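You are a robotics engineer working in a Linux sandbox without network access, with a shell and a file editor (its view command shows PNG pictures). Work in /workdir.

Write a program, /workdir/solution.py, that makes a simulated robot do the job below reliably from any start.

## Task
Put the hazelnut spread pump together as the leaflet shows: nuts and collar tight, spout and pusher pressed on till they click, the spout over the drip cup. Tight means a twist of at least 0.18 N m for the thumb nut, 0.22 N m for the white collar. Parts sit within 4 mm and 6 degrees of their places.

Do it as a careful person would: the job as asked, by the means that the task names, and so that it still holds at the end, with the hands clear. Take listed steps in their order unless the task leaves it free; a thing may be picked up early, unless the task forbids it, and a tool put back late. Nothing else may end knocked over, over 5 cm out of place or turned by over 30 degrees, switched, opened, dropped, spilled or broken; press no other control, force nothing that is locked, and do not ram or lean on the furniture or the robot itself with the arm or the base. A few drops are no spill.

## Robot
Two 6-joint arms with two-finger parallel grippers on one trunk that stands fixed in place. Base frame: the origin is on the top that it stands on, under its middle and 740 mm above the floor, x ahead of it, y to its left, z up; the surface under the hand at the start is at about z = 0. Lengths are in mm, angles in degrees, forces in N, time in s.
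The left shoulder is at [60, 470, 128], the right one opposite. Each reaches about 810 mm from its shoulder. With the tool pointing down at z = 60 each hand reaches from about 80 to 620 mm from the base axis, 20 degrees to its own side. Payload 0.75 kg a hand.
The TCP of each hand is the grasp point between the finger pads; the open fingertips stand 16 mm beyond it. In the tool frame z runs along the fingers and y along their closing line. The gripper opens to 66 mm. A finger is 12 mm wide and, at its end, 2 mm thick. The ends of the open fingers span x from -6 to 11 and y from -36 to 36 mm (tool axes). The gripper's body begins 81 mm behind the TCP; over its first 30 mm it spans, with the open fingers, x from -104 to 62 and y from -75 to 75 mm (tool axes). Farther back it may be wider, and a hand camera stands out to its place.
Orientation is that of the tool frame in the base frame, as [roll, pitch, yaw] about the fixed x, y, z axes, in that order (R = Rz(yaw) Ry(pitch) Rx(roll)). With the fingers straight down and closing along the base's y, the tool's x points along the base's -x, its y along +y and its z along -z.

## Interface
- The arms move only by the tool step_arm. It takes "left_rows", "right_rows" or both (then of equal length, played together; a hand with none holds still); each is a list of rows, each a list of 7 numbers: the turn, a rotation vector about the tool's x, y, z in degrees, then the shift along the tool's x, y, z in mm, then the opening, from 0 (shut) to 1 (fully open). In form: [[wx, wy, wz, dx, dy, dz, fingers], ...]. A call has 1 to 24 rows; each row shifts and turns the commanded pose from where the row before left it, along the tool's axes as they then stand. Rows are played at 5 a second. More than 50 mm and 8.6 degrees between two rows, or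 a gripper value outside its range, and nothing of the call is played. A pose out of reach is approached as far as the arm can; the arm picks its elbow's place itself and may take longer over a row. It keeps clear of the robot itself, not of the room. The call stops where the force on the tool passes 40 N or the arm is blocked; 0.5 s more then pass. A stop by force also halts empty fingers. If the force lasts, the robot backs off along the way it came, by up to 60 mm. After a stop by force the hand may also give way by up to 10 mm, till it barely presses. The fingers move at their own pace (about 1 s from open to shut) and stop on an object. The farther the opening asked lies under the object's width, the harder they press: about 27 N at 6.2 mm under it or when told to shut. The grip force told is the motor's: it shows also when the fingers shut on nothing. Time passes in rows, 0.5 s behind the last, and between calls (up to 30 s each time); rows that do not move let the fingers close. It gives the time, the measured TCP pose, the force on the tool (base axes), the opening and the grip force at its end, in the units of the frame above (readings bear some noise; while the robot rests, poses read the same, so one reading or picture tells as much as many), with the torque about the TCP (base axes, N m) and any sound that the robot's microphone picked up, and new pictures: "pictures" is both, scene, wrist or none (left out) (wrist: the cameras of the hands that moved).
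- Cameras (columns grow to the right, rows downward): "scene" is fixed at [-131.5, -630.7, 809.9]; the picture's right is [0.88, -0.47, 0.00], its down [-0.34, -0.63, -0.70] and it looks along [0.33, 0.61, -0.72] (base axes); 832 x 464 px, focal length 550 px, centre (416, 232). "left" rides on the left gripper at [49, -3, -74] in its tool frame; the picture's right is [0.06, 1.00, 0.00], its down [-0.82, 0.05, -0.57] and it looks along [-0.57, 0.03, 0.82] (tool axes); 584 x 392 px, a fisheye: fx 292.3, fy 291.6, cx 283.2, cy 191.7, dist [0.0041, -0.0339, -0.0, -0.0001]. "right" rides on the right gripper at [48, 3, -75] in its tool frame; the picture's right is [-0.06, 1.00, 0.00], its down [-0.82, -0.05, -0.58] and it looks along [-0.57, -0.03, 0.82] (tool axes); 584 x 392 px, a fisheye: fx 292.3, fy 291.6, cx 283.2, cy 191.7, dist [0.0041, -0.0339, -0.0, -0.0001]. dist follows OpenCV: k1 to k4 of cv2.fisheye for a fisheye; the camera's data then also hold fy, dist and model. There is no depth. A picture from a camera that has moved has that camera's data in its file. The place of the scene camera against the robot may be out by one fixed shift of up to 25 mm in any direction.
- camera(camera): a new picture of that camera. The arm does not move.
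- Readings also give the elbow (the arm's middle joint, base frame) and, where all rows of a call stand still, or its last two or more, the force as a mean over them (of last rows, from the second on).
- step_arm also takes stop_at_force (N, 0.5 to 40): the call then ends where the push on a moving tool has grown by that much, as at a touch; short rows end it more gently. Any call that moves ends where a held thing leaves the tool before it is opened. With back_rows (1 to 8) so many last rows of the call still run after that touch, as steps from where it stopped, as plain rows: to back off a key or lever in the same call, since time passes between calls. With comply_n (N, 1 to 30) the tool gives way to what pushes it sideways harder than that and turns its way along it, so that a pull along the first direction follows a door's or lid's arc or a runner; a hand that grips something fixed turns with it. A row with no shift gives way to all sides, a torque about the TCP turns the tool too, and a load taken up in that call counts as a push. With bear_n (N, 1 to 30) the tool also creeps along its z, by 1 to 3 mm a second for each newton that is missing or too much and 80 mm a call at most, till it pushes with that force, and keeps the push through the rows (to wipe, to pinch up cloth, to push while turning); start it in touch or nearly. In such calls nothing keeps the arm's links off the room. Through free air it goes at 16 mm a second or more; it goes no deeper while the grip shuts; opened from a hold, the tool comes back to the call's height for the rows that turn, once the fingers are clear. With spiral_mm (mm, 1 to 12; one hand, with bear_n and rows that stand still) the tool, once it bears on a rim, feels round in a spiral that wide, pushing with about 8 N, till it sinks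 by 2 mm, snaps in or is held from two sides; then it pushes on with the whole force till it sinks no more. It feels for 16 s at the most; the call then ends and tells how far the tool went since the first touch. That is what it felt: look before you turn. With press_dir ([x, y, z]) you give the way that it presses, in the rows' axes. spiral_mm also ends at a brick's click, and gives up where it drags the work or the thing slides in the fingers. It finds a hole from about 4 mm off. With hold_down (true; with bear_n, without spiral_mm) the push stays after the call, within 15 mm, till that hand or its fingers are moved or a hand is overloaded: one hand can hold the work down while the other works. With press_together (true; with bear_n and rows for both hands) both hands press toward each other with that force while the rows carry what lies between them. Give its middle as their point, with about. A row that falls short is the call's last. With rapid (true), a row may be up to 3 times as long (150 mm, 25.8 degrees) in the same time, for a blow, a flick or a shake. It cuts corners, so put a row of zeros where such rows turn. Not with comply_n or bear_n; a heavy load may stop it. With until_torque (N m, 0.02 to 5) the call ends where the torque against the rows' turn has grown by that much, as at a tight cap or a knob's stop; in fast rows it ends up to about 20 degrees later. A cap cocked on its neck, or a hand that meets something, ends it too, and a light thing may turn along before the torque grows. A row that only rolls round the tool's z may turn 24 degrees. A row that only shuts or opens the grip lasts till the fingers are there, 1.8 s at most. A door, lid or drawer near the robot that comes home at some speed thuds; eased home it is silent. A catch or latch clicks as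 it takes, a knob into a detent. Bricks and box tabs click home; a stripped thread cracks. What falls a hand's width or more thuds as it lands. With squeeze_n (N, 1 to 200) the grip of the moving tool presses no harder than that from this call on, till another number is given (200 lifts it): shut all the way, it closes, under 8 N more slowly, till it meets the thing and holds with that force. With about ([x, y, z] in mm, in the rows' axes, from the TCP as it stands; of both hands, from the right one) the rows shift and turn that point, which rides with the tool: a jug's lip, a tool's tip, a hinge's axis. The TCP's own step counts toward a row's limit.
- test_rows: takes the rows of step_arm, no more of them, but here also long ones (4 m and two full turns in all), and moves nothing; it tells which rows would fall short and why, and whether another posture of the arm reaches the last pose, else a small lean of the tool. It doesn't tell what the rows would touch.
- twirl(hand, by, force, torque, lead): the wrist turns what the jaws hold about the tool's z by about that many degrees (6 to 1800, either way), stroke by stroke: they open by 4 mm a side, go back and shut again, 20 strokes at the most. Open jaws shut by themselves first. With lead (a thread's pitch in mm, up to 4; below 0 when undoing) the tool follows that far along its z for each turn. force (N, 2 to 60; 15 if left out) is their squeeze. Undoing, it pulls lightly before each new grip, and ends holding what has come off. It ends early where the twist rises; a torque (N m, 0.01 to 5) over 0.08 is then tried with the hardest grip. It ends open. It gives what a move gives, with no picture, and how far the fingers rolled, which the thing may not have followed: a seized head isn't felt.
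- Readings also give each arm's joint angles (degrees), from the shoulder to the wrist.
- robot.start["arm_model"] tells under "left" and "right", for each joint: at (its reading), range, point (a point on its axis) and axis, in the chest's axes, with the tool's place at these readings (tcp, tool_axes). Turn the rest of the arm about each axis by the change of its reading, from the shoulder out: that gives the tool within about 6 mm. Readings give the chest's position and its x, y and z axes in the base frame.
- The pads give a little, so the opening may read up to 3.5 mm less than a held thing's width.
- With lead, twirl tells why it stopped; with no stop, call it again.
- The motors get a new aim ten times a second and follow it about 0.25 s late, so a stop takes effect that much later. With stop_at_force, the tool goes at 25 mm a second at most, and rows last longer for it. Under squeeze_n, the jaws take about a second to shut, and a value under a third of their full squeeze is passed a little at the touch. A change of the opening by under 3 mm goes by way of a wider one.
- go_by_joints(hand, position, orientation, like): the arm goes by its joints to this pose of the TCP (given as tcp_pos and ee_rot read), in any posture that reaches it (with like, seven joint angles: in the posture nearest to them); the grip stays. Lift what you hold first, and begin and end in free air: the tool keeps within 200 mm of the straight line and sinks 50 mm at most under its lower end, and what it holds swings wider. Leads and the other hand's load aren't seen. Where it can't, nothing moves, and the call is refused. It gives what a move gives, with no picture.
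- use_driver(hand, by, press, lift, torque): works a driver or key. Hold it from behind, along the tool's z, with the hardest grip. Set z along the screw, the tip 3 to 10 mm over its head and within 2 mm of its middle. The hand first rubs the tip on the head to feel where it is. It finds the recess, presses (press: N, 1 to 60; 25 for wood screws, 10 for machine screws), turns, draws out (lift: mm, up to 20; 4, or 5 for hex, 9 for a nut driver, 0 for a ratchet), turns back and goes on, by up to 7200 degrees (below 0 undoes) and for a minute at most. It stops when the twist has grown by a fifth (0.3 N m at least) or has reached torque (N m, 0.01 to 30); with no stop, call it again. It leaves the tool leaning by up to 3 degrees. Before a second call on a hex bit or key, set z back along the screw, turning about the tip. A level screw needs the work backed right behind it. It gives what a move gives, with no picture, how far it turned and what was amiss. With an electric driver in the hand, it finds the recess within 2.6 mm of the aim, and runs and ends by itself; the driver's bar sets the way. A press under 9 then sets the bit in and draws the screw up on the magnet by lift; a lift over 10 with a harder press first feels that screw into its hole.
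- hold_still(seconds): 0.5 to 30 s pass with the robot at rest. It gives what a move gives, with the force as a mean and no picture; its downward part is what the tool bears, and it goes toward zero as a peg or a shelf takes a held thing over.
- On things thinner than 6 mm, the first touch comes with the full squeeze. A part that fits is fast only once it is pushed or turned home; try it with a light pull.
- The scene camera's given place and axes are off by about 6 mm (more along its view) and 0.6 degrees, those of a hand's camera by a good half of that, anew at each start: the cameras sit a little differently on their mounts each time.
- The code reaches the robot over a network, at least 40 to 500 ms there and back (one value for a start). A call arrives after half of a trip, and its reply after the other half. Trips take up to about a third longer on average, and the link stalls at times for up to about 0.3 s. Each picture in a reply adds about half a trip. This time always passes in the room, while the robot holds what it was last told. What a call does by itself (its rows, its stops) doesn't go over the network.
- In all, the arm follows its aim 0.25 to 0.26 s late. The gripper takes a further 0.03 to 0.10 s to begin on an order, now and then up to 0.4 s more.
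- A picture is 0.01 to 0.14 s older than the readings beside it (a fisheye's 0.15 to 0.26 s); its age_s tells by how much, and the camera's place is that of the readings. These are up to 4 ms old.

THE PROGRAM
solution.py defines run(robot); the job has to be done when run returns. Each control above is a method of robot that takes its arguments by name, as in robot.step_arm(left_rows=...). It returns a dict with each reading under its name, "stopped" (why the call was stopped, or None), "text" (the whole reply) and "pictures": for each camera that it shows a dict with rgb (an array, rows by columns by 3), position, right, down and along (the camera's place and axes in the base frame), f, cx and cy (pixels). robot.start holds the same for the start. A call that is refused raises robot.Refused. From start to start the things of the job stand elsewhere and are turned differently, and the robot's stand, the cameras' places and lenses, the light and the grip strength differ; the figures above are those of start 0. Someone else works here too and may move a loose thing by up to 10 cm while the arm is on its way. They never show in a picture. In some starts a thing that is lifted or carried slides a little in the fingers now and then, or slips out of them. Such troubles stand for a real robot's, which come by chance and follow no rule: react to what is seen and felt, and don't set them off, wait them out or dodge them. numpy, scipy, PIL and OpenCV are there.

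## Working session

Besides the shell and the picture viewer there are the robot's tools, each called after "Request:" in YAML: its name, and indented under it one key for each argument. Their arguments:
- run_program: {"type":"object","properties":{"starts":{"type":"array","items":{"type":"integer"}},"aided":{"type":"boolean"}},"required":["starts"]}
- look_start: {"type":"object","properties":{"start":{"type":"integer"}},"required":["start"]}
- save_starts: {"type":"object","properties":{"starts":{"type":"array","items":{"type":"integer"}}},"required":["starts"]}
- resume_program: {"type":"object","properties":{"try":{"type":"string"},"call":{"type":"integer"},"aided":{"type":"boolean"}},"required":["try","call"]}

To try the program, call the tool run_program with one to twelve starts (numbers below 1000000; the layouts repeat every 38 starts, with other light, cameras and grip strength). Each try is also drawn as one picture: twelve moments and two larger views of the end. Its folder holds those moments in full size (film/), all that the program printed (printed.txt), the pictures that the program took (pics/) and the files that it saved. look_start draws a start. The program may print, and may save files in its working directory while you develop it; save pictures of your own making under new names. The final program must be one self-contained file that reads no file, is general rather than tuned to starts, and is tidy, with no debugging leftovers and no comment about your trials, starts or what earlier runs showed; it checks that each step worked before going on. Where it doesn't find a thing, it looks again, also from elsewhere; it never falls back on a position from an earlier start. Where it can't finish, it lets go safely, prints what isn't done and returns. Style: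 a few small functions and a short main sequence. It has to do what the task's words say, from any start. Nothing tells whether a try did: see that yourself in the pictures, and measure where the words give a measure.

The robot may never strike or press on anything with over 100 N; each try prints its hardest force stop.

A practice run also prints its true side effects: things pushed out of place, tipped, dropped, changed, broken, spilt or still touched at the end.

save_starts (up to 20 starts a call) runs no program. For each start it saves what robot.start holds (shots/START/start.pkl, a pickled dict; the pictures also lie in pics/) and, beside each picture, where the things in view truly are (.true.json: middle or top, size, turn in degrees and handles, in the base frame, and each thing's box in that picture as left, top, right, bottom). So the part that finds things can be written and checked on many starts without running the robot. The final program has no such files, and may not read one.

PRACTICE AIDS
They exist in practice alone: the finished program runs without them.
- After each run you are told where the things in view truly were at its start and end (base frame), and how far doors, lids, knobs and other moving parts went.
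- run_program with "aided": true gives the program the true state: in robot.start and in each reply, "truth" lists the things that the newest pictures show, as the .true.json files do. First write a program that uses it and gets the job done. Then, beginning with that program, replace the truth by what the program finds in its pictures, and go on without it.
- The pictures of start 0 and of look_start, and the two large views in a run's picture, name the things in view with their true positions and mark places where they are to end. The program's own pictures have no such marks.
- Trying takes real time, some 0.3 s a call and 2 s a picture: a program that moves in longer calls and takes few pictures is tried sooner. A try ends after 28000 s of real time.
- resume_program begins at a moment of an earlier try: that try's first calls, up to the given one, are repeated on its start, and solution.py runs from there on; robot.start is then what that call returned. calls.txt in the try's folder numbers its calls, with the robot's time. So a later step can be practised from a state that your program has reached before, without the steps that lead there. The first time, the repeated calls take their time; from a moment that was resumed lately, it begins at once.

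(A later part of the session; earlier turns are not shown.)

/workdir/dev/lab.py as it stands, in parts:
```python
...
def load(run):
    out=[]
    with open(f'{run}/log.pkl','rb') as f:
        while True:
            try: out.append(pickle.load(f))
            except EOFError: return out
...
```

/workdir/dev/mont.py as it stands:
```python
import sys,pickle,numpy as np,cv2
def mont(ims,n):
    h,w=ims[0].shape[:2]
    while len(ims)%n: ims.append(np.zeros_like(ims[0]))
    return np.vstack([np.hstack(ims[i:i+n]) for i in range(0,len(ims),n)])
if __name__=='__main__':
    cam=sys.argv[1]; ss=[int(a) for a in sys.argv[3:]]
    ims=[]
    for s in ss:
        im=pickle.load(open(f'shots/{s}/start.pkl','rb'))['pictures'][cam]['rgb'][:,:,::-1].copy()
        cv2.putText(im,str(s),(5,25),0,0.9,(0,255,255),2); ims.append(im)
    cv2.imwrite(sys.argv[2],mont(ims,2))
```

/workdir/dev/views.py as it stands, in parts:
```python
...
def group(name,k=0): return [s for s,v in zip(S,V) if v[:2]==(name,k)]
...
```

Request:
run_program:
  starts: [237,246,249,260,250,235,251,263,228,238,244,253]

```text
start 237: the program ran to its end; ended at 1377 s after 956 calls; force stops 0; side effects: none; picture: runs/042_start237/film.png
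truly, at the start (base frame, mm): pump housing middle [255.0, 30.0, 64.0], turned -91.0 degrees; yellow liner middle [340.0, 190.0, 47.0], turned 0.0 degrees; pump cover middle [105.0, 237.0, 12.0], turned 161.0 degrees; white barrel middle [496.0, -345.0, 61.0], turned 161.0 degrees; valve ball middle [345.0, -323.0, 35.0], turned -90.0 degrees; return spring middle [105.0, -38.0, 35.0], turned 127.0 degrees; blue piston middle [421.0, -98.0, 46.0], turned 82.0 degrees; red portion ring middle [113.0, -365.0, 8.0], turned -60.0 degrees; drip cup middle [318.0, 314.0, 9.0], turned -51.0 degrees; thumb nut middle [220.0, 367.0, 8.0], turned -3.0 degrees; thumb nut middle [294.0, 462.0, 8.0], turned 163.0 degrees; white collar middle [207.0, -175.0, 14.0], turned 160.0 degrees; steel spout middle [49.0, -264.0, 18.0], turned -85.0 degrees; brown pusher middle [224.0, -300.0, 11.0], turned -138.0 degrees; draining block middle [345.0, -230.0, 14.0], turned -90.0 degrees; pump leaflet middle [533.0, 332.0, 133.0], turned -92.0 degrees
truly, at the end (base frame, mm): pump housing middle [255.0, 30.0, 64.0], turned -91.0 degrees; yellow liner middle [292.0, 29.0, 60.0], turned -12.0 degrees; pump cover middle [292.0, 30.0, 119.0], turned -91.0 degrees; red portion ring middle [291.0, 30.0, 157.0], turned 2.0 degrees; drip cup middle [191.0, 32.0, 16.0], turned -91.0 degrees; thumb nut middle [293.0, 102.0, 121.0], turned -27.0 degrees; thumb nut middle [292.0, -42.0, 121.0], turned 95.0 degrees; white collar middle [292.0, 30.0, 135.0], turned 158.0 degrees; steel spout middle [242.0, 30.0, 194.0], turned -89.0 degrees; brown pusher middle [289.0, 31.0, 213.0], turned -178.0 degrees; draining block middle [345.0, -228.0, 14.0], turned -90.0 degrees; pump leaflet middle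 [533.0, 332.0, 133.0], turned -92.0 degrees
Trouble: the arm comes too near the robot itself
The pump is put together.

start 246: the program ran to its end; ended at 1369 s after 883 calls; force stops 0; side effects: none; picture: runs/042_start246/film.png
truly, at the start (base frame, mm): pump housing middle [366.0, 54.0, 64.0], turned -92.0 degrees; yellow liner middle [413.0, 245.0, 47.0], turned 84.0 degrees; pump cover middle [247.0, 424.0, 12.0], turned -46.0 degrees; white barrel middle [639.0, -165.0, 61.0], turned 162.0 degrees; valve ball middle [426.0, -296.0, 35.0], turned -95.0 degrees; return spring middle [541.0, 68.0, 35.0], turned -36.0 degrees; blue piston middle [308.0, -273.0, 46.0], turned -44.0 degrees; red portion ring middle [524.0, -37.0, 8.0], turned -32.0 degrees; drip cup middle [488.0, 407.0, 9.0], turned 0.0 degrees; thumb nut middle [499.0, 213.0, 8.0], turned 113.0 degrees; thumb nut middle [228.0, 184.0, 8.0], turned 155.0 degrees; white collar middle [212.0, 42.0, 14.0], turned -7.0 degrees; steel spout middle [307.0, -165.0, 18.0], turned -149.0 degrees; brown pusher middle [216.0, -260.0, 11.0], turned 138.0 degrees; draining block middle [434.0, -203.0, 14.0], turned -95.0 degrees
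truly, at the end (base frame, mm): pump housing middle [367.0, 54.0, 64.0], turned -92.0 degrees; yellow liner middle [404.0, 53.0, 60.0], turned 28.0 degrees; pump cover middle [404.0, 53.0, 119.0], turned -93.0 degrees; red portion ring middle [403.0, 53.0, 157.0], turned -62.0 degrees; drip cup middle [302.0, 56.0, 16.0], turned -93.0 degrees; thumb nut middle [406.0, 125.0, 121.0], turned 113.0 degrees; thumb nut middle [401.0, -19.0, 121.0], turned 127.0 degrees; white collar middle [404.0, 53.0, 135.0], turned 2.0 degrees; steel spout middle [354.0, 54.0, 195.0], turned -92.0 degrees; brown pusher middle [402.0, 52.0, 213.0], turned 37.0 degrees; draining block middle [434.0, -203.0, 14.0], turned -95.0 degrees
The pump is put together.

start 249: the program ran to its end; ended at 1334 s after 881 calls; force stops 0; side effects: none; picture: runs/042_start249/film.png
truly, at the start (base frame, mm): pump housing middle [270.0, 86.0, 64.0], turned -83.0 degrees; yellow liner middle [8.0, 251.0, 47.0], turned 156.0 degrees; pump cover middle [385.0, 318.0, 12.0], turned 22.0 degrees; white barrel middle [460.0, -251.0, 61.0], turned -3.0 degrees; valve ball middle [373.0, -296.0, 35.0], turned -95.0 degrees; return spring middle [160.0, -122.0, 35.0], turned 89.0 degrees; blue piston middle [473.0, -34.0, 46.0], turned 72.0 degrees; red portion ring middle [137.0, -181.0, 8.0], turned -10.0 degrees; drip cup middle [188.0, 538.0, 9.0], turned 173.0 degrees; thumb nut middle [143.0, 219.0, 8.0], turned -120.0 degrees; thumb nut middle [415.0, 436.0, 8.0], turned -73.0 degrees; white collar middle [486.0, 40.0, 14.0], turned 57.0 degrees; steel spout middle [278.0, -140.0, 18.0], turned -168.0 degrees; brown pusher middle [257.0, -249.0, 11.0], turned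 74.0 degrees; draining block middle [381.0, -203.0, 14.0], turned -95.0 degrees; pump leaflet middle [621.0, 313.0, 133.0], turned -86.0 degrees
truly, at the end (base frame, mm): pump housing middle [270.0, 86.0, 64.0], turned -83.0 degrees; yellow liner middle [306.0, 90.0, 60.0], turned -156.0 degrees; pump cover middle [306.0, 90.0, 119.0], turned 97.0 degrees; blue piston middle [306.0, 90.0, 145.0], turned 66.0 degrees; red portion ring middle [306.0, 90.0, 157.0], turned 18.0 degrees; drip cup middle [204.0, 79.0, 16.0], turned -84.0 degrees; thumb nut middle [298.0, 161.0, 121.0], turned -136.0 degrees; thumb nut middle [315.0, 18.0, 121.0], turned -153.0 degrees; white collar middle [306.0, 90.0, 135.0], turned 35.0 degrees; steel spout middle [257.0, 85.0, 195.0], turned -84.0 degrees; brown pusher middle [305.0, 90.0, 213.0], turned 111.0 degrees; draining block middle [380.0, -204.0, 14.0], turned -95.0 degrees
The pump is put together.

start 260: the program ran to its end; ended at 1280 s after 853 calls; force stops 0; side effects: none; picture: runs/042_start260/film.png
truly, at the start (base frame, mm): pump housing middle [290.0, 12.0, 64.0], turned -82.0 degrees; yellow liner middle [357.0, 296.0, 47.0], turned 4.0 degrees; pump cover middle [156.0, 309.0, 12.0], turned 173.0 degrees; white barrel middle [57.0, -232.0, 61.0], turned -107.0 degrees; valve ball middle [432.0, -321.0, 35.0], turned -123.0 degrees; return spring middle [230.0, -340.0, 35.0], turned -75.0 degrees; blue piston middle [441.0, 46.0, 46.0], turned -179.0 degrees; red portion ring middle [80.0, 11.0, 8.0], turned -72.0 degrees; drip cup middle [255.0, 511.0, 9.0], turned -141.0 degrees; thumb nut middle [357.0, 423.0, 8.0], turned 22.0 degrees; thumb nut middle [449.0,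 176.0, 8.0], turned -15.0 degrees; white collar middle [172.0, -199.0, 14.0], turned -63.0 degrees; steel spout middle [270.0, -190.0, 18.0], turned -8.0 degrees; brown pusher middle [294.0, -304.0, 11.0], turned -74.0 degrees; draining block middle [482.0, -243.0, 14.0], turned -123.0 degrees; pump leaflet middle [634.0, 279.0, 133.0], turned -90.0 degrees
truly, at the end (base frame, mm): pump housing middle [290.0, 12.0, 64.0], turned -82.0 degrees; yellow liner middle [325.0, 18.0, 60.0], turned -50.0 degrees; pump cover middle [327.0, 18.0, 119.0], turned -82.0 degrees; red portion ring middle [326.0, 17.0, 157.0], turned 12.0 degrees; drip cup middle [226.0, 4.0, 16.0], turned 98.0 degrees; thumb nut middle [336.0, -54.0, 121.0], turned -52.0 degrees; thumb nut middle [316.0, 89.0, 121.0], turned -52.0 degrees; white collar middle [327.0, 18.0, 135.0], turned -74.0 degrees; steel spout middle [278.0, 10.0, 195.0], turned -81.0 degrees; brown pusher middle [325.0, 18.0, 213.0], turned -45.0 degrees
The pump is put together.

start 250: the program ran to its end; ended at 1325 s after 858 calls; force stops 0; side effects: none; picture: runs/042_start250/film.png
truly, at the start (base frame, mm): pump housing middle [367.0, -38.0, 64.0], turned 89.0 degrees; yellow liner middle [442.0, 137.0, 47.0], turned -97.0 degrees; pump cover middle [249.0, 243.0, 12.0], turned 172.0 degrees; white barrel middle [544.0, -65.0, 61.0], turned 174.0 degrees; valve ball middle [480.0, -401.0, 35.0], turned -92.0 degrees; return spring middle [559.0, -123.0, 35.0], turned 67.0 degrees; blue piston middle [411.0, -208.0, 46.0], turned -20.0 degrees; red portion ring middle [338.0, -232.0, 8.0], turned -129.0 degrees; drip cup middle [439.0, 411.0, 9.0], turned 116.0 degrees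; thumb nut middle [210.0, 349.0, 8.0], turned -139.0 degrees; thumb nut middle [405.0, 262.0, 8.0], turned -156.0 degrees; white collar middle [213.0, -371.0, 14.0], turned -68.0 degrees; steel spout middle [216.0, -78.0, 18.0], turned -167.0 degrees; brown pusher middle [159.0, -257.0, 11.0], turned 108.0 degrees; draining block middle [483.0, -309.0, 14.0], turned -92.0 degrees; pump leaflet middle [642.0, 251.0, 133.0], turned -90.0 degrees
truly, at the end (base frame, mm): pump housing middle [367.0, -38.0, 64.0], turned 89.0 degrees; yellow liner middle [330.0, -39.0, 60.0], turned -108.0 degrees; pump cover middle [330.0, -38.0, 119.0], turned -91.0 degrees; white barrel middle [330.0, -39.0, 84.0], turned -168.0 degrees; valve ball middle [330.0, -38.0, 37.0], turned -41.0 degrees; return spring middle [330.0, -39.0, 64.0], turned 96.0 degrees; blue piston middle [331.0, -39.0, 145.0], turned -1.0 degrees; red portion ring middle [331.0, -38.0, 157.0], turned -120.0 degrees; drip cup middle [434.0, -38.0, 16.0], turned 91.0 degrees; thumb nut middle [329.0, -110.0, 121.0], turned -62.0 degrees; thumb nut middle [331.0, 34.0, 121.0], turned 149.0 degrees; white collar middle [330.0, -38.0, 135.0], turned -28.0 degrees; steel spout middle [380.0, -40.0, 195.0], turned 89.0 degrees; brown pusher middle [332.0, -39.0, 213.0], turned 78.0 degrees; draining block middle [483.0, -309.0, 14.0], turned -92.0 degrees
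The pump is put together.

start 235: the program ran to its end; ended at 2104 s after 1419 calls; force stops 0; side effects: none; picture: runs/042_start235/film.png
truly, at the start (base frame, mm): pump housing middle [316.0, -28.0, 64.0], turned -1.0 degrees; yellow liner middle [503.0, 382.0, 47.0], turned -101.0 degrees; pump cover middle [356.0, 217.0, 12.0], turned 95.0 degrees; white barrel middle [332.0, -189.0, 61.0], turned -129.0 degrees; valve ball middle [521.0, -363.0, 35.0], turned -81.0 degrees; return spring middle [412.0, -421.0, 35.0], turned -113.0 degrees; blue piston middle [241.0, -252.0, 46.0], turned -61.0 degrees; red portion ring middle [136.0, -271.0, 8.0], turned -128.0 degrees; drip cup middle [387.0, 381.0, 9.0], turned -38.0 degrees; thumb nut middle [531.0, 225.0, 8.0], turned 39.0 degrees; thumb nut middle [104.0, 266.0, 8.0], turned -106.0 degrees; white collar middle [526.0, -23.0, 14.0], turned 122.0 degrees; steel spout middle [239.0, -458.0, 18.0], turned -48.0 degrees; brown pusher middle [181.0, -162.0, 11.0], turned 78.0 degrees; draining block middle [507.0, -271.0, 14.0], turned -81.0 degrees
truly, at the end (base frame, mm): pump housing middle [316.0, -28.0, 64.0], turned -1.0 degrees; yellow liner middle [317.0, 8.0, 60.0], turned -121.0 degrees; pump cover middle [317.0, 9.0, 119.0], turned -1.0 degrees; red portion ring middle [317.0, 9.0, 157.0], turned -161.0 degrees; drip cup middle [314.0, -94.0, 16.0], turned 180.0 degrees; thumb nut middle [389.0, 8.0, 121.0], turned -14.0 degrees; thumb nut middle [245.0, 11.0, 121.0], turned -126.0 degrees; white collar middle [317.0, 9.0, 135.0], turned 128.0 degrees; steel spout middle [316.0, -40.0, 195.0], turned -1.0 degrees; brown pusher middle [317.0, 8.0, 213.0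], turned 70.0 degrees
Trouble: the portion ring is not where it was
Trouble: the spout does not sit in the fingers
Trouble: the spout is not where it was
Trouble: the spout does not sit in the fingers
Trouble: stopped in row 7 (left hand): the held thing left the tool; the commanded pose is now the measured one
Trouble: stopped in row 7 (left hand): the held thing left the tool; the commanded pose is now the measured one
The pump is put together.

start 251: the program ran to its end; ended at 1516 s after 1007 calls; force stops 0; side effects: none; picture: runs/042_start251/film.png
truly, at the start (base frame, mm): pump housing middle [183.0, -42.0, 64.0], turned 14.0 degrees; yellow liner middle [383.0, 119.0, 47.0], turned 11.0 degrees; pump cover middle [83.0, 225.0, 12.0], turned 82.0 degrees; white barrel middle [292.0, -452.0, 61.0], turned -128.0 degrees; valve ball middle [355.0, -356.0, 35.0], turned -90.0 degrees; return spring middle [354.0, -95.0, 35.0], turned 47.0 degrees; blue piston middle [531.0, -52.0, 46.0], turned 141.0 degrees; red portion ring middle [86.0, -241.0, 8.0], turned -119.0 degrees; drip cup middle [375.0, 406.0, 9.0], turned 156.0 degrees; thumb nut middle [229.0, 194.0, 8.0], turned -140.0 degrees; thumb nut middle [302.0, 206.0, 8.0], turned -170.0 degrees; white collar middle [173.0, -267.0, 14.0], turned 89.0 degrees; steel spout middle [553.0, -230.0, 18.0], turned 166.0 degrees; brown pusher middle [198.0, -347.0, 11.0], turned 133.0 degrees; draining block middle [355.0, -263.0, 14.0], turned -90.0 degrees; pump leaflet middle [576.0, 228.0, 133.0], turned -93.0 degrees
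truly, at the end (base frame, mm): pump housing middle [183.0, -42.0, 64.0], turned 14.0 degrees; yellow liner middle [175.0, -5.0, 60.0], turned 17.0 degrees; pump cover middle [174.0, -6.0, 119.0], turned -166.0 degrees; blue piston middle [174.0, -6.0, 145.0], turned 176.0 degrees; red portion ring middle [174.0, -6.0, 157.0], turned -116.0 degrees; drip cup middle [198.0, -104.0, 16.0], turned -166.0 degrees; thumb nut middle [104.0, -24.0, 121.0], turned 164.0 degrees; thumb nut middle [244.0, 11.0, 121.0], turned 142.0 degrees; white collar middle [174.0, -6.0, 135.0], turned 67.0 degrees; steel spout middle [187.0, -54.0, 194.0], turned 14.0 degrees; brown pusher middle [175.0, -8.0, 213.0], turned -150.0 degrees; draining block middle [355.0, -263.0, 14.0], turned -90.0 degrees
Trouble: stopped in row 7 (left hand): the held thing left the tool; the commanded pose is now the measured one
The pump is put together.

start 263: the program ran to its end; ended at 1500 s after 827 calls; force stops 0; side effects: none; picture: runs/042_start263/film.png
truly, at the start (base frame, mm): pump housing middle [235.0, 58.0, 64.0], turned -95.0 degrees; yellow liner middle [426.0, 191.0, 47.0], turned 75.0 degrees; pump cover middle [253.0, 236.0, 12.0], turned 177.0 degrees; white barrel middle [98.0, -105.0, 61.0], turned 125.0 degrees; valve ball middle [377.0, -338.0, 35.0], turned -90.0 degrees; return spring middle [272.0, -187.0, 35.0], turned 74.0 degrees; blue piston middle [445.0, -131.0, 46.0], turned 156.0 degrees; red portion ring middle [194.0, -102.0, 8.0], turned 14.0 degrees; drip cup middle [215.0, 446.0, 9.0], turned -44.0 degrees; thumb nut middle [426.0, 342.0, 8.0], turned -37.0 degrees; thumb nut middle [118.0, 208.0, 8.0], turned -66.0 degrees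; white collar middle [262.0, -319.0, 14.0], turned -58.0 degrees; steel spout middle [449.0, -60.0, 18.0], turned 106.0 degrees; brown pusher middle [580.0, -142.0, 11.0], turned -7.0 degrees; draining block middle [377.0, -245.0, 14.0], turned -90.0 degrees; pump leaflet middle [612.0, 368.0, 133.0], turned -86.0 degrees
truly, at the end (base frame, mm): pump housing middle [235.0, 58.0, 64.0], turned -95.0 degrees; yellow liner middle [271.0, 55.0, 60.0], turned 39.0 degrees; pump cover middle [272.0, 55.0, 119.0], turned -94.0 degrees; red portion ring middle [271.0, 56.0, 157.0], turned 19.0 degrees; drip cup middle [171.0, 62.0, 16.0], turned 85.0 degrees; thumb nut middle [266.0, -17.0, 121.0], turned -119.0 degrees; thumb nut middle [278.0, 127.0, 121.0], turned -74.0 degrees; white collar middle [272.0, 55.0, 135.0], turned -41.0 degrees; steel spout middle [222.0, 58.0, 195.0], turned -94.0 degrees; brown pusher middle [270.0, 55.0, 213.0], turned 19.0 degrees; draining block middle [377.0, -245.0, 14.0], turned -90.0 degrees
The pump is put together.

start 228: the program ran to its end; ended at 1778 s after 1065 calls; force stops 0; side effects: none; picture: runs/042_start228/film.png
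truly, at the start (base frame, mm): pump housing middle [352.0, 30.0, 64.0], turned -84.0 degrees; yellow liner middle [389.0, 216.0, 47.0], turned 101.0 degrees; pump cover middle [110.0, 141.0, 12.0], turned 17.0 degrees; white barrel middle [154.0, 4.0, 61.0], turned -124.0 degrees; valve ball middle [326.0, -314.0, 35.0], turned -96.0 degrees; return spring middle [254.0, -417.0, 35.0], turned 163.0 degrees; blue piston middle [153.0, -173.0, 46.0], turned 83.0 degrees; red portion ring middle [-21.0, -202.0, 8.0], turned -115.0 degrees; drip cup middle [341.0, 355.0, 9.0], turned 121.0 degrees; thumb nut middle [211.0, 311.0, 8.0], turned -92.0 degrees; thumb nut middle [125.0, 263.0, 8.0], turned -43.0 degrees; white collar middle [159.0, -344.0, 14.0], turned 118.0 degrees; steel spout middle [531.0, -95.0, 18.0], turned 166.0 degrees; brown pusher middle [165.0, -243.0, 11.0], turned -156.0 degrees; draining block middle [336.0, -221.0, 14.0], turned -96.0 degrees; pump leaflet middle [589.0, 315.0, 133.0], turned -90.0 degrees
truly, at the end (base frame, mm): pump housing middle [352.0, 30.0, 64.0], turned -84.0 degrees; yellow liner middle [390.0, 33.0, 60.0], turned 74.0 degrees; pump cover middle [390.0, 34.0, 119.0], turned 96.0 degrees; red portion ring middle [389.0, 33.0, 157.0], turned -159.0 degrees; drip cup middle [288.0, 25.0, 16.0], turned 95.0 degrees; thumb nut middle [396.0, -38.0, 121.0], turned -61.0 degrees; thumb nut middle [382.0, 106.0, 121.0], turned -53.0 degrees; white collar middle [390.0, 34.0, 135.0], turned 14.0 degrees; steel spout middle [340.0, 29.0, 194.0], turned -84.0 degrees; brown pusher middle [387.0, 33.0, 213.0], turned 111.0 degrees; draining block middle [336.0, -221.0, 14.0], turned -96.0 degrees
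Trouble: the collar is not where it was
Trouble: stopped in row 1 (right hand): the held thing left the tool; the commanded pose is now the measured one
The pump is put together.

start 238: the program ran to its end; ended at 1956 s after 1305 calls; force stops 0; side effects: none; picture: runs/042_start238/film.png
truly, at the start (base frame, mm): pump housing middle [463.0, 84.0, 64.0], turned -87.0 degrees; yellow liner middle [494.0, 271.0, 47.0], turned 83.0 degrees; pump cover middle [146.0, 184.0, 12.0], turned -20.0 degrees; white barrel middle [300.0, 78.0, 61.0], turned -23.0 degrees; valve ball middle [449.0, -290.0, 35.0], turned -90.0 degrees; return spring middle [324.0, -5.0, 35.0], turned 130.0 degrees; blue piston middle [331.0, -70.0, 46.0], turned 71.0 degrees; red portion ring middle [180.0, -294.0, 8.0], turned -104.0 degrees; drip cup middle [332.0, 521.0, 9.0], turned -163.0 degrees; thumb nut middle [186.0, 390.0, 8.0], turned -107.0 degrees; thumb nut middle [457.0, 376.0, 8.0], turned -131.0 degrees; white collar middle [127.0, -106.0, 14.0], turned -121.0 degrees; steel spout middle [627.0, -188.0, 18.0], turned 21.0 degrees; brown pusher middle [224.0, -99.0, 11.0], turned 139.0 degrees; draining block middle [449.0, -197.0, 14.0], turned -90.0 degrees; pump leaflet middle [685.0, 331.0, 133.0], turned -91.0 degrees
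truly, at the end (base frame, mm): pump housing middle [463.0, 84.0, 64.0], turned -87.0 degrees; yellow liner middle [501.0, 85.0, 60.0], turned 50.0 degrees; pump cover middle [501.0, 85.0, 119.0], turned 93.0 degrees; blue piston middle [500.0, 86.0, 145.0], turned 94.0 degrees; red portion ring middle [500.0, 85.0, 157.0], turned -53.0 degrees; drip cup middle [398.0, 83.0, 16.0], turned -87.0 degrees; thumb nut middle [497.0, 158.0, 121.0], turned 71.0 degrees; thumb nut middle [504.0, 14.0, 121.0], turned 119.0 degrees; white collar middle [501.0, 85.0, 135.0], turned -97.0 degrees; steel spout middle [451.0, 82.0, 195.0], turned -85.0 degrees; brown pusher middle [499.0, 85.0, 213.0], turned 171.0 degrees
Trouble: the thumb nut is not where it was
The pump is put together.

start 244: the program ran to its end; ended at 1341 s after 915 calls; force stops 0; side effects: none; picture: runs/042_start244/film.png
truly, at the start (base frame, mm): pump housing middle [373.0, 64.0, 64.0], turned 89.0 degrees; yellow liner middle [345.0, 291.0, 47.0], turned 62.0 degrees; pump cover middle [57.0, 224.0, 12.0], turned -89.0 degrees; white barrel middle [291.0, -369.0, 61.0], turned -20.0 degrees; valve ball middle [349.0, -258.0, 35.0], turned -89.0 degrees; return spring middle [425.0, -136.0, 35.0], turned 152.0 degrees; blue piston middle [281.0, -300.0, 46.0], turned -102.0 degrees; red portion ring middle [260.0, -81.0, 8.0], turned 41.0 degrees; drip cup middle [425.0, 463.0, 9.0], turned 116.0 degrees; thumb nut middle [216.0, 431.0, 8.0], turned 159.0 degrees; thumb nut middle [205.0, 539.0, 8.0], turned 113.0 degrees; white collar middle [77.0, -258.0, 14.0], turned 32.0 degrees; steel spout middle [192.0, 163.0, 18.0], turned -49.0 degrees; brown pusher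 middle [191.0, -192.0, 11.0], turned -162.0 degrees; draining block middle [347.0, -165.0, 14.0], turned -89.0 degrees; pump leaflet middle [589.0, 365.0, 133.0], turned -90.0 degrees
truly, at the end (base frame, mm): pump housing middle [373.0, 64.0, 64.0], turned 89.0 degrees; yellow liner middle [337.0, 65.0, 60.0], turned 36.0 degrees; pump cover middle [336.0, 64.0, 119.0], turned -91.0 degrees; red portion ring middle [337.0, 65.0, 157.0], turned 59.0 degrees; drip cup middle [438.0, 61.0, 16.0], turned 89.0 degrees; thumb nut middle [337.0, 136.0, 121.0], turned 67.0 degrees; thumb nut middle [335.0, -8.0, 121.0], turned -89.0 degrees; white collar middle [336.0, 64.0, 135.0], turned -113.0 degrees; steel spout middle [386.0, 64.0, 195.0], turned 90.0 degrees; brown pusher middle [338.0, 64.0, 213.0], turned -142.0 degrees; draining block middle [347.0, -165.0, 14.0], turned -89.0 degrees; pump leaflet middle [589.0, 365.0, 133.0], turned -90.0 degrees
Trouble: the liner is not where it was
The pump is put together.

start 253: the program ran to its end; ended at 1533 s after 1020 calls; force stops 0; side effects: none; picture: runs/042_start253/film.png
truly, at the start (base frame, mm): pump housing middle [403.0, -58.0, 64.0], turned -2.0 degrees; yellow liner middle [436.0, 300.0, 47.0], turned 153.0 degrees; pump cover middle [249.0, 160.0, 12.0], turned -94.0 degrees; white barrel middle [379.0, 143.0, 61.0], turned -177.0 degrees; valve ball middle [399.0, -467.0, 35.0], turned -69.0 degrees; return spring middle [209.0, -402.0, 35.0], turned 153.0 degrees; blue piston middle [355.0, -223.0, 46.0], turned -74.0 degrees; red portion ring middle [271.0, -162.0, 8.0], turned 89.0 degrees; drip cup middle [77.0, 105.0, 9.0], turned 30.0 degrees; thumb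 nut middle [161.0, 314.0, 8.0], turned -17.0 degrees; thumb nut middle [327.0, 403.0, 8.0], turned 94.0 degrees; white collar middle [516.0, -316.0, 14.0], turned -133.0 degrees; steel spout middle [179.0, -186.0, 18.0], turned -77.0 degrees; brown pusher middle [43.0, -248.0, 11.0], turned 97.0 degrees; pump leaflet middle [626.0, 139.0, 133.0], turned -90.0 degrees; draining block middle [366.0, -380.0, 14.0], turned -69.0 degrees
truly, at the end (base frame, mm): pump housing middle [403.0, -58.0, 64.0], turned -2.0 degrees; yellow liner middle [403.0, -22.0, 60.0], turned 154.0 degrees; pump cover middle [405.0, -21.0, 119.0], turned 178.0 degrees; white barrel middle [405.0, -22.0, 84.0], turned 172.0 degrees; return spring middle [404.0, -21.0, 64.0], turned -52.0 degrees; blue piston middle [405.0, -22.0, 145.0], turned -63.0 degrees; red portion ring middle [405.0, -22.0, 157.0], turned 81.0 degrees; drip cup middle [400.0, -122.0, 16.0], turned -3.0 degrees; thumb nut middle [332.0, -18.0, 121.0], turned 172.0 degrees; thumb nut middle [476.0, -24.0, 121.0], turned -92.0 degrees; white collar middle [405.0, -21.0, 135.0], turned -116.0 degrees; steel spout middle [404.0, -71.0, 195.0], turned -2.0 degrees; brown pusher middle [405.0, -23.0, 214.0], turned 121.0 degrees; draining block middle [366.0, -380.0, 14.0], turned -70.0 degrees
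The pump is put together.
```

```bash
cd /workdir; ls runs/042_start235; head -3 runs/042_start235/calls.txt | cut -c1-300; for s in 235 251 228 237; do echo == $s; grep -n -B3 -A2 "left the tool\|would meet" runs/042_start$s/calls.txt | cut -c1-220; done
```

```text
calls.txt
film
film.png
pics
printed.txt
solution.py
1 5.4 s step_arm
2 6.5 s step_arm
3 7.4 s go_by_joints
== 235
== 251
== 228
== 237
```

View /workdir/runs/042_start235/film.png

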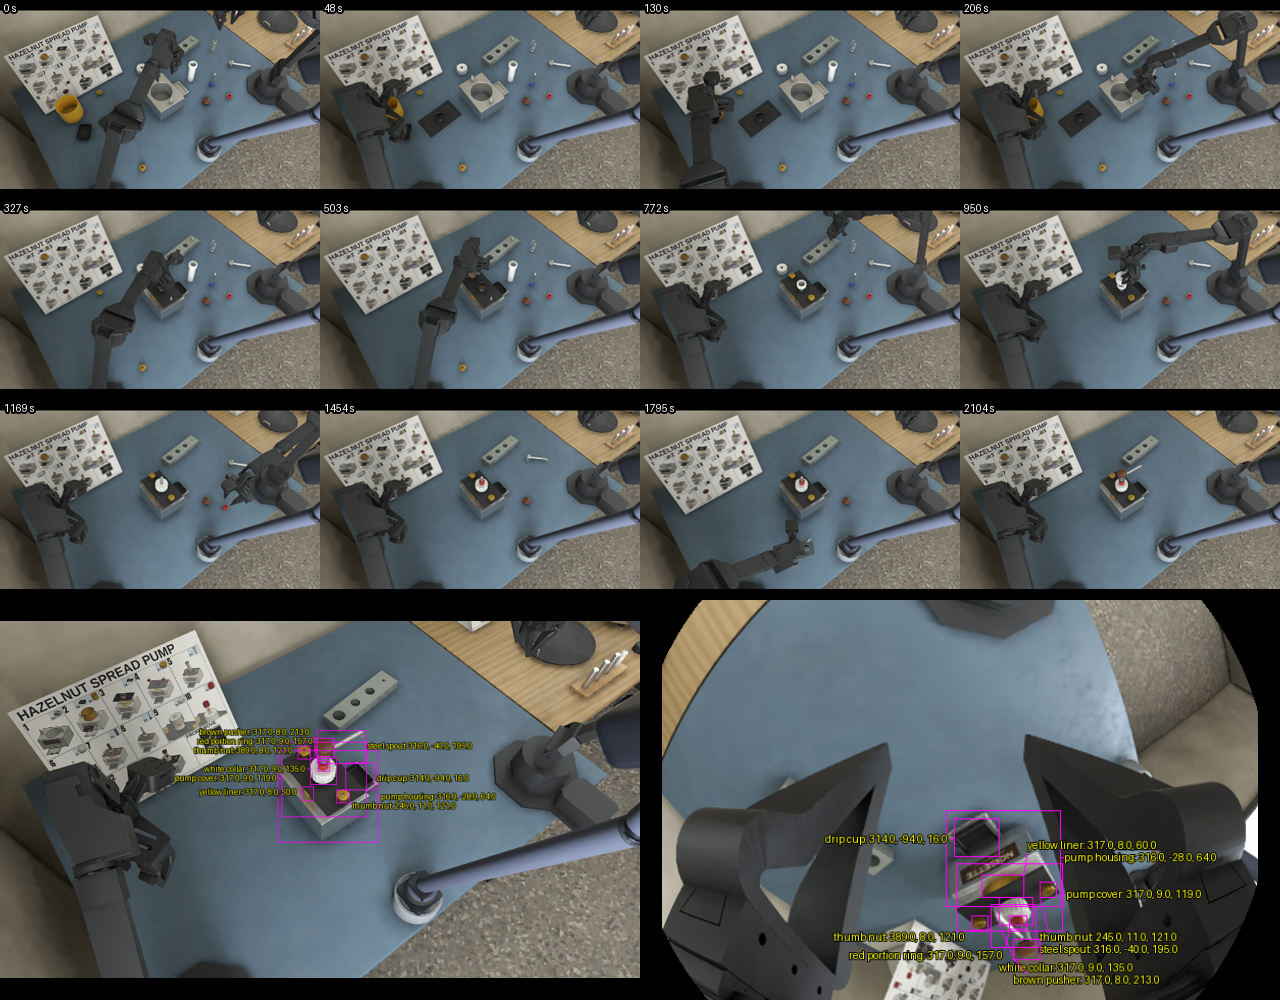

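```bash
cd /workdir; cat dev/before.py; ls runs/042_start235/pics | grep png | wc -l; ls runs/042_start235/pics | tail -4; cat runs/042_start235/pics/$(ls runs/042_start235/pics | grep json | tail -1)
```

```text
"""before.py RUN...: the last picture before each new survey in runs of the built program."""
import glob,sys,cv2,numpy as np,json,os
from mont import mont
ims=[]
for r in sys.argv[2:]:
    run='/workdir/runs/'+r.replace('_','_start');C=[l.split() for l in open(run+'/calls.txt') if l[0].isdigit()]
    cams=[i for i,c in enumerate(C) if c[3]=='camera'];fs=sorted(glob.glob(run+'/pics/*.png'),key=lambda f:int(os.path.basename(f).split('_')[0]))
    fs=[f for f in fs if not f.endswith('scene.png')][-len(cams):]
    k=26
    while k<len(cams)-25:
        if all(cams[k+j+1]-cams[k+j]<=3 for j in range(12)) and all('left' in f for f in fs[k:k+13]) and all('right' in f for f in fs[k+13:k+26]):
            print(r,'survey at call',C[cams[k]][0],C[cams[k]][1],'calls since last picture',cams[k]-cams[k-1])
            for j in range(k-int(sys.argv[1]),k):
                im=cv2.resize(cv2.imread(fs[j])[:,90:490],None,fx=.75,fy=.75,interpolation=cv2.INTER_AREA);cv2.putText(im,f'{r[4:]}:{C[cams[j]][0]}',(5,18),0,.6,(0,255,255),2);ims.append(im)
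            k+=26
        else: k+=1
cv2.imwrite('/tmp/a.png',mont(ims,6))
342
997_left.json
997_left.png
999_left.json
999_left.png
{"position": [341.5, 298.7, 440.6], "right": [-0.4797, 0.8562, -0.1918], "down": [0.8446, 0.5099, 0.1634], "along": [0.2377, -0.0836, -0.9678], "f": 292.3, "cx": 283.2, "cy": 191.7, "fy": 291.6, "dist": [0.0041, -0.0339, -0.0, -0.0001], "model": "fisheye", "age_s": 0.216}
```

```bash
cd /workdir/dev; python3 before.py 3 042_235 042_251 042_228 042_237
```

```text
042_235 survey at call 720 1079.4 calls since last picture 8
042_235 survey at call 853 1261.2 calls since last picture 11
042_235 survey at call 924 1366.7 calls since last picture 8
042_235 survey at call 1028 1530.5 calls since last picture 11
042_235 survey at call 1137 1697.7 calls since last picture 12
042_235 survey at call 1217 1816.5 calls since last picture 13
042_251 survey at call 206 340.4 calls since last picture 13
042_228 survey at call 655 1096.1 calls since last picture 8
042_228 survey at call 874 1461.3 calls since last picture 13
042_237 survey at call 695 1034.3 calls since last picture 20
```

View /tmp/a.png

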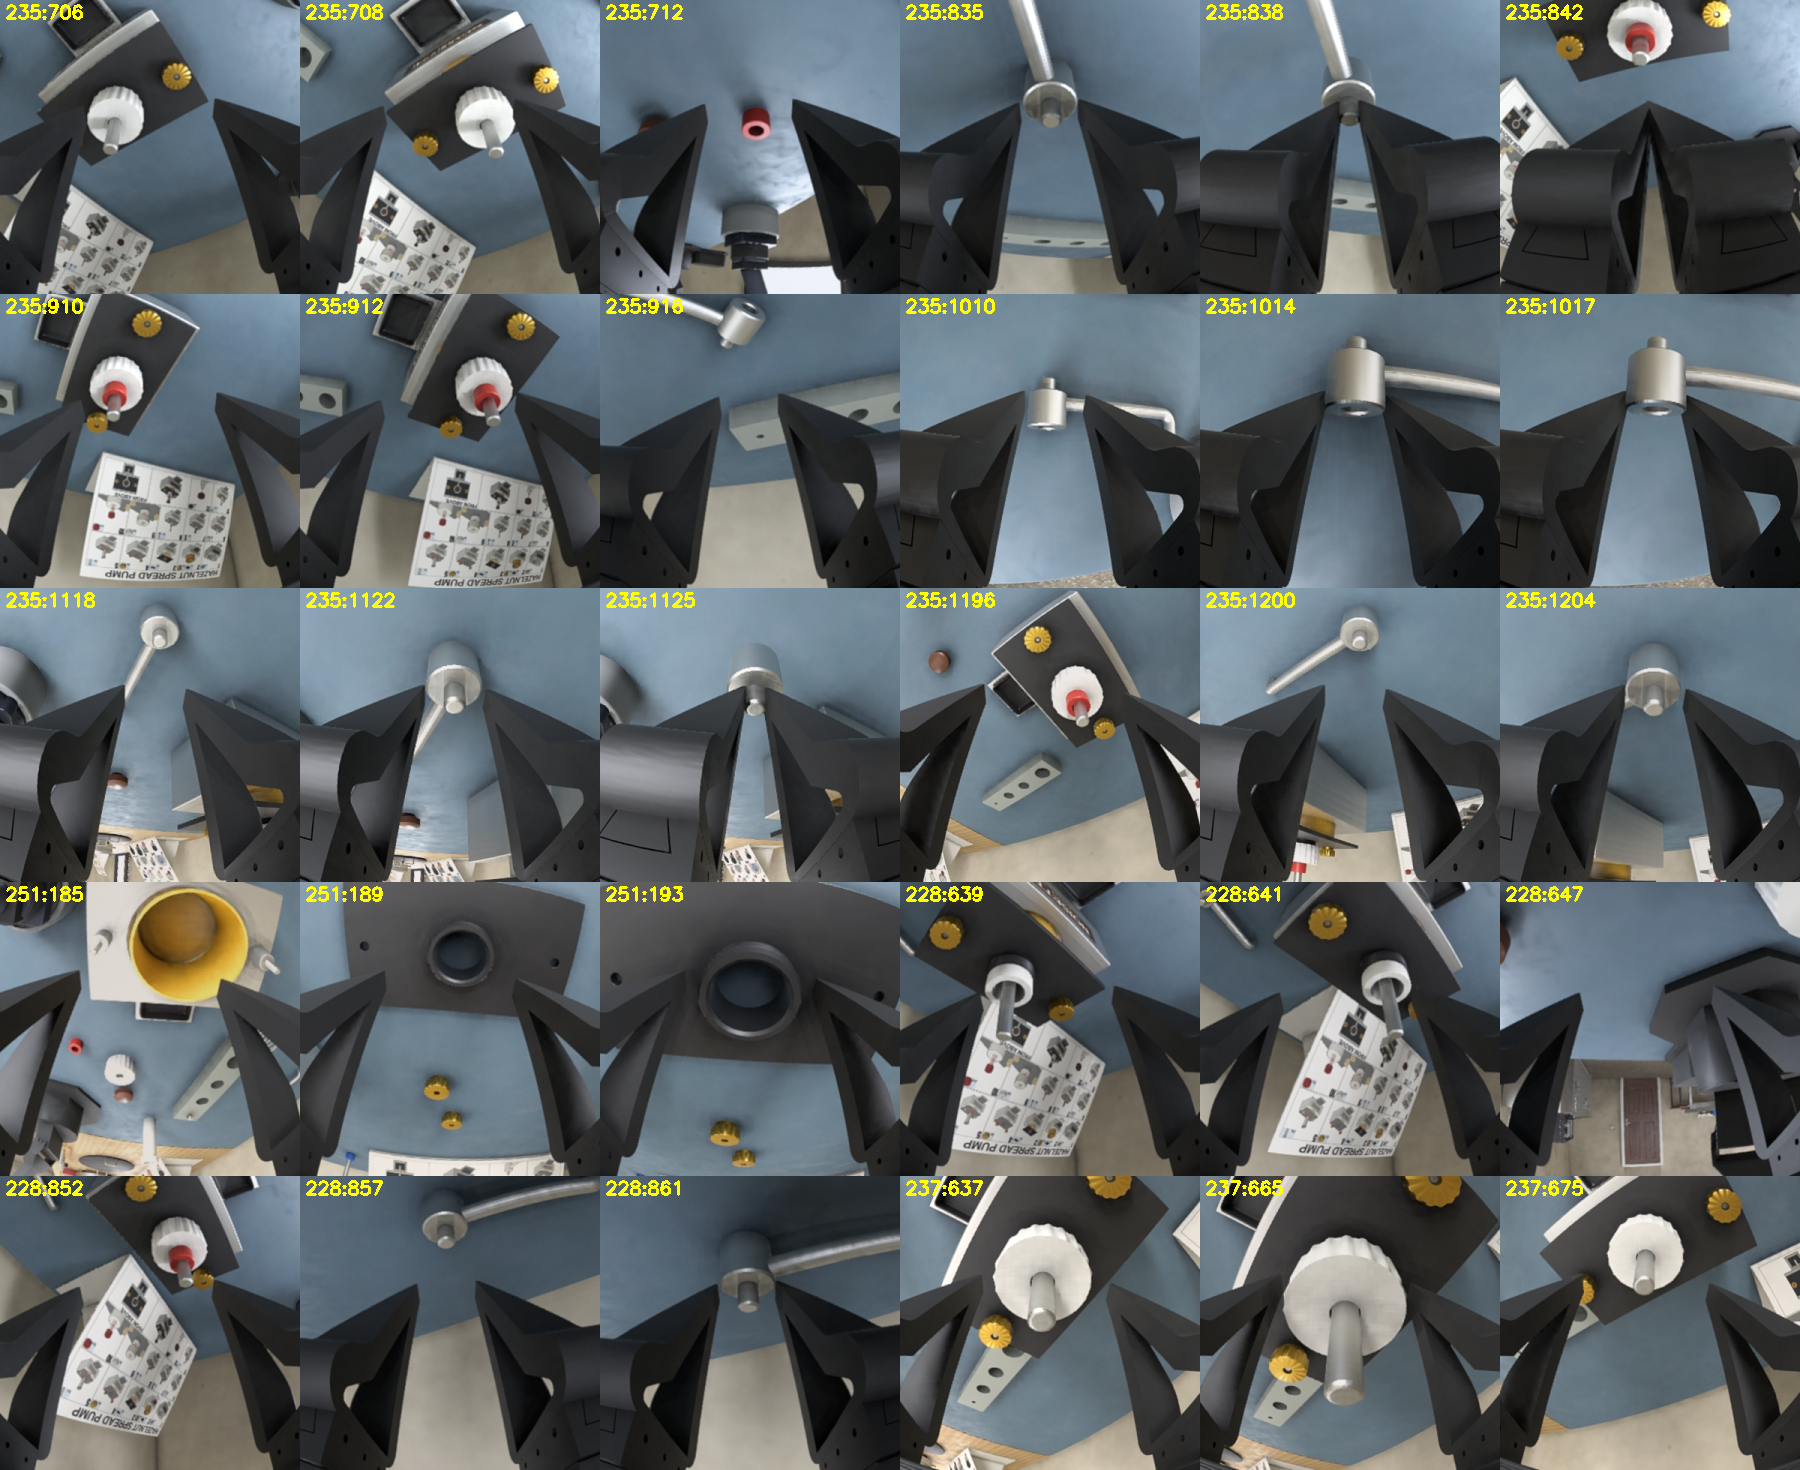

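```bash
cd /workdir; ls runs | sed 's/_start.*//' | uniq -c | tr '\n' ' '; echo; python3 - <<'E'
import glob,re,collections
tk=collections.Counter()
for f in sorted(glob.glob('runs/*/log.txt')):
    cur=None;L=open(f).read().split('\n')
    for i,l in enumerate(L):
        m=re.search(r'\] == (?:ferry |drop |right )?([a-z ]+?) [\d\(inf]',l)
        if m: cur=m.group(1);tk[cur]+=1;lean=re.search(r'lean (\S+)',l)
        if 'TROUBLE' in l and re.search('left the|does not sit|has left|slides',l): print(f[5:-8],cur,lean and lean.group(1),l[:110])
print(tk)
E
```

```text
      1 002       1 004       1 005       1 006       1 007       1 008       1 009       1 010       1 011       1 012       1 013      12 014       5 015       2 016       1 017       1 018       1 019       1 020       1 021       1 022       1 023       1 024       1 025       1 026       1 027      12 028      12 029       2 030      12 031      12 032       4 033      12 034      12 035      12 036       6 037       5 038      12 039       5 040       6 041      12 042 
029_start53 thumb 0.0 [294 484] TROUBLE the thumb nut does not sit in the fingers
031_start110 thumb -32.0 [346 619] TROUBLE stopped in row 7 (left hand): the held thing left the tool; the commanded pose is now the me
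033_start127 spout 24.0 [422 730] TROUBLE stopped in row 7 (right hand): the held thing left the tool; the commanded pose is now the m
033_start133 cover -16.0 [155 341] TROUBLE the cover does not sit in the fingers
033_start133 cover -16.0 [161 356] TROUBLE stopped in row 2 (left hand): the held thing left the tool; the commanded pose is now the me
034_start0 spout None [87 157] TROUBLE the spout does not sit in the fingers
034_start0 thumb None [217 354] TROUBLE stopped in row 7 (left hand): the held thing left the tool; the commanded pose is now the me
035_start158 portion ring 40.0 [959 1901] TROUBLE stopped in row 7 (right hand): the held thing left the tool; the commanded pose is now the 
036_start167 barrel 87.4 [501 778] TROUBLE the barrel does not sit in the fingers
036_start172 barrel 24.0 [555 1047] TROUBLE stopped in row 4 (left hand): the held thing left the tool; the commanded pose is now the m
036_start173 drip cup 24.0 [78 173] TROUBLE the drip cup does not sit in the fingers
036_start173 drip cup 24.0 [177 362] TROUBLE the drip cup does not sit in the fingers
036_start180 thumb 24.0 [425 798] TROUBLE stopped in row 11 (right hand): the held thing left the tool; the commanded pose is now the 
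041_start173 drip cup 24.0 [80 181] TROUBLE the drip cup does not sit in the fingers
041_start21 drip cup 24.0 [80 167] TROUBLE the drip cup does not sit in the fingers
Counter({'thumb': 133, 'piston': 108, 'barrel': 104, 'drip cup': 95, 'spout': 88, 'portion ring': 84, 'cover': 82, 'spring': 82, 'liner': 69, 'ball': 64, 'collar': 64, 'pusher': 59})
```

```bash
cd /workdir/dev; cat > t_ballpics.py <<'E'
import glob,sys,cv2,numpy as np,json,os
from mont import mont
AX=eval(sys.argv[2]);ims=[]
for s,ax in AX.items():
    run=f'/workdir/runs/{sys.argv[1]}_start{s}';fs=sorted(glob.glob(run+'/pics/*.png'),key=lambda f:int(os.path.basename(f).split('_')[0]))
    fs=[f for f in fs if not f.endswith('scene.png')];P=[]
    for f in fs:
        j=json.load(open(f[:-3]+'json'));R=np.array([j['right'],j['down'],j['along']]).T
        P.append(np.array(j['position'])+R@np.array([0,-6.5,95.5]))
    P=np.array(P);ball=np.array(ax[2:])
    k=[i for i,p in enumerate(P) if np.hypot(*(p[:2]-ball))<40 and p[2]<60][-1]
    over=[i for i in range(k,len(P)) if np.hypot(*(P[i,:2]-ax[:2]))<35][:3]
    print(s,k,over,P[over].round().tolist())
    for i in over[1:]:
        im=cv2.resize(cv2.imread(fs[i])[0:300,135:435],None,fx=1,fy=1);cv2.putText(im,f'{s}:{i}',(5,18),0,.6,(0,255,255),2);ims.append(im)
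cv2.imwrite('/tmp/a.png',mont(ims,6))
E
python3 t_ballpics.py 042 "{237:(292,30,345,-323),246:(404,53,426,-296),249:(306,90,373,-296),260:(327,18,432,-321),250:(330,-38,480,-401),235:(317,9,521,-363),251:(174,-6,355,-356),263:(272,55,377,-338),228:(390,34,326,-314),238:(501,85,449,-290),244:(336,64,349,-258),253:(405,-21,399,-467)}"
```

```text
237 88 [90, 91, 92] [[297.0, 27.0, 194.0], [297.0, 31.0, 153.0], [296.0, 29.0, 209.0]]
246 88 [90, 91, 92] [[407.0, 45.0, 204.0], [407.0, 48.0, 159.0], [405.0, 44.0, 214.0]]
249 88 [90, 91, 92] [[311.0, 88.0, 181.0], [309.0, 89.0, 160.0], [306.0, 85.0, 232.0]]
260 88 [90, 91, 92] [[331.0, 9.0, 195.0], [331.0, 13.0, 156.0], [329.0, 11.0, 217.0]]
250 89 [91, 92, 93] [[335.0, -42.0, 192.0], [336.0, -38.0, 154.0], [335.0, -41.0, 207.0]]
235 92 [94, 95, 96] [[320.0, 6.0, 191.0], [321.0, 10.0, 153.0], [320.0, 7.0, 204.0]]
251 122 [124, 125, 126] [[178.0, -8.0, 195.0], [177.0, -6.0, 158.0], [176.0, -10.0, 213.0]]
263 88 [90, 91, 92] [[272.0, 61.0, 191.0], [273.0, 64.0, 158.0], [272.0, 59.0, 221.0]]
228 89 [91, 92, 93] [[389.0, 40.0, 192.0], [389.0, 45.0, 157.0], [390.0, 41.0, 216.0]]
238 128 [130, 131, 132] [[496.0, 91.0, 197.0], [496.0, 94.0, 162.0], [494.0, 89.0, 228.0]]
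244 117 [119, 120, 121] [[333.0, 73.0, 201.0], [332.0, 73.0, 164.0], [331.0, 68.0, 220.0]]
253 91 [93, 94, 95] [[408.0, -30.0, 191.0], [410.0, -27.0, 159.0], [407.0, -32.0, 221.0]]
```

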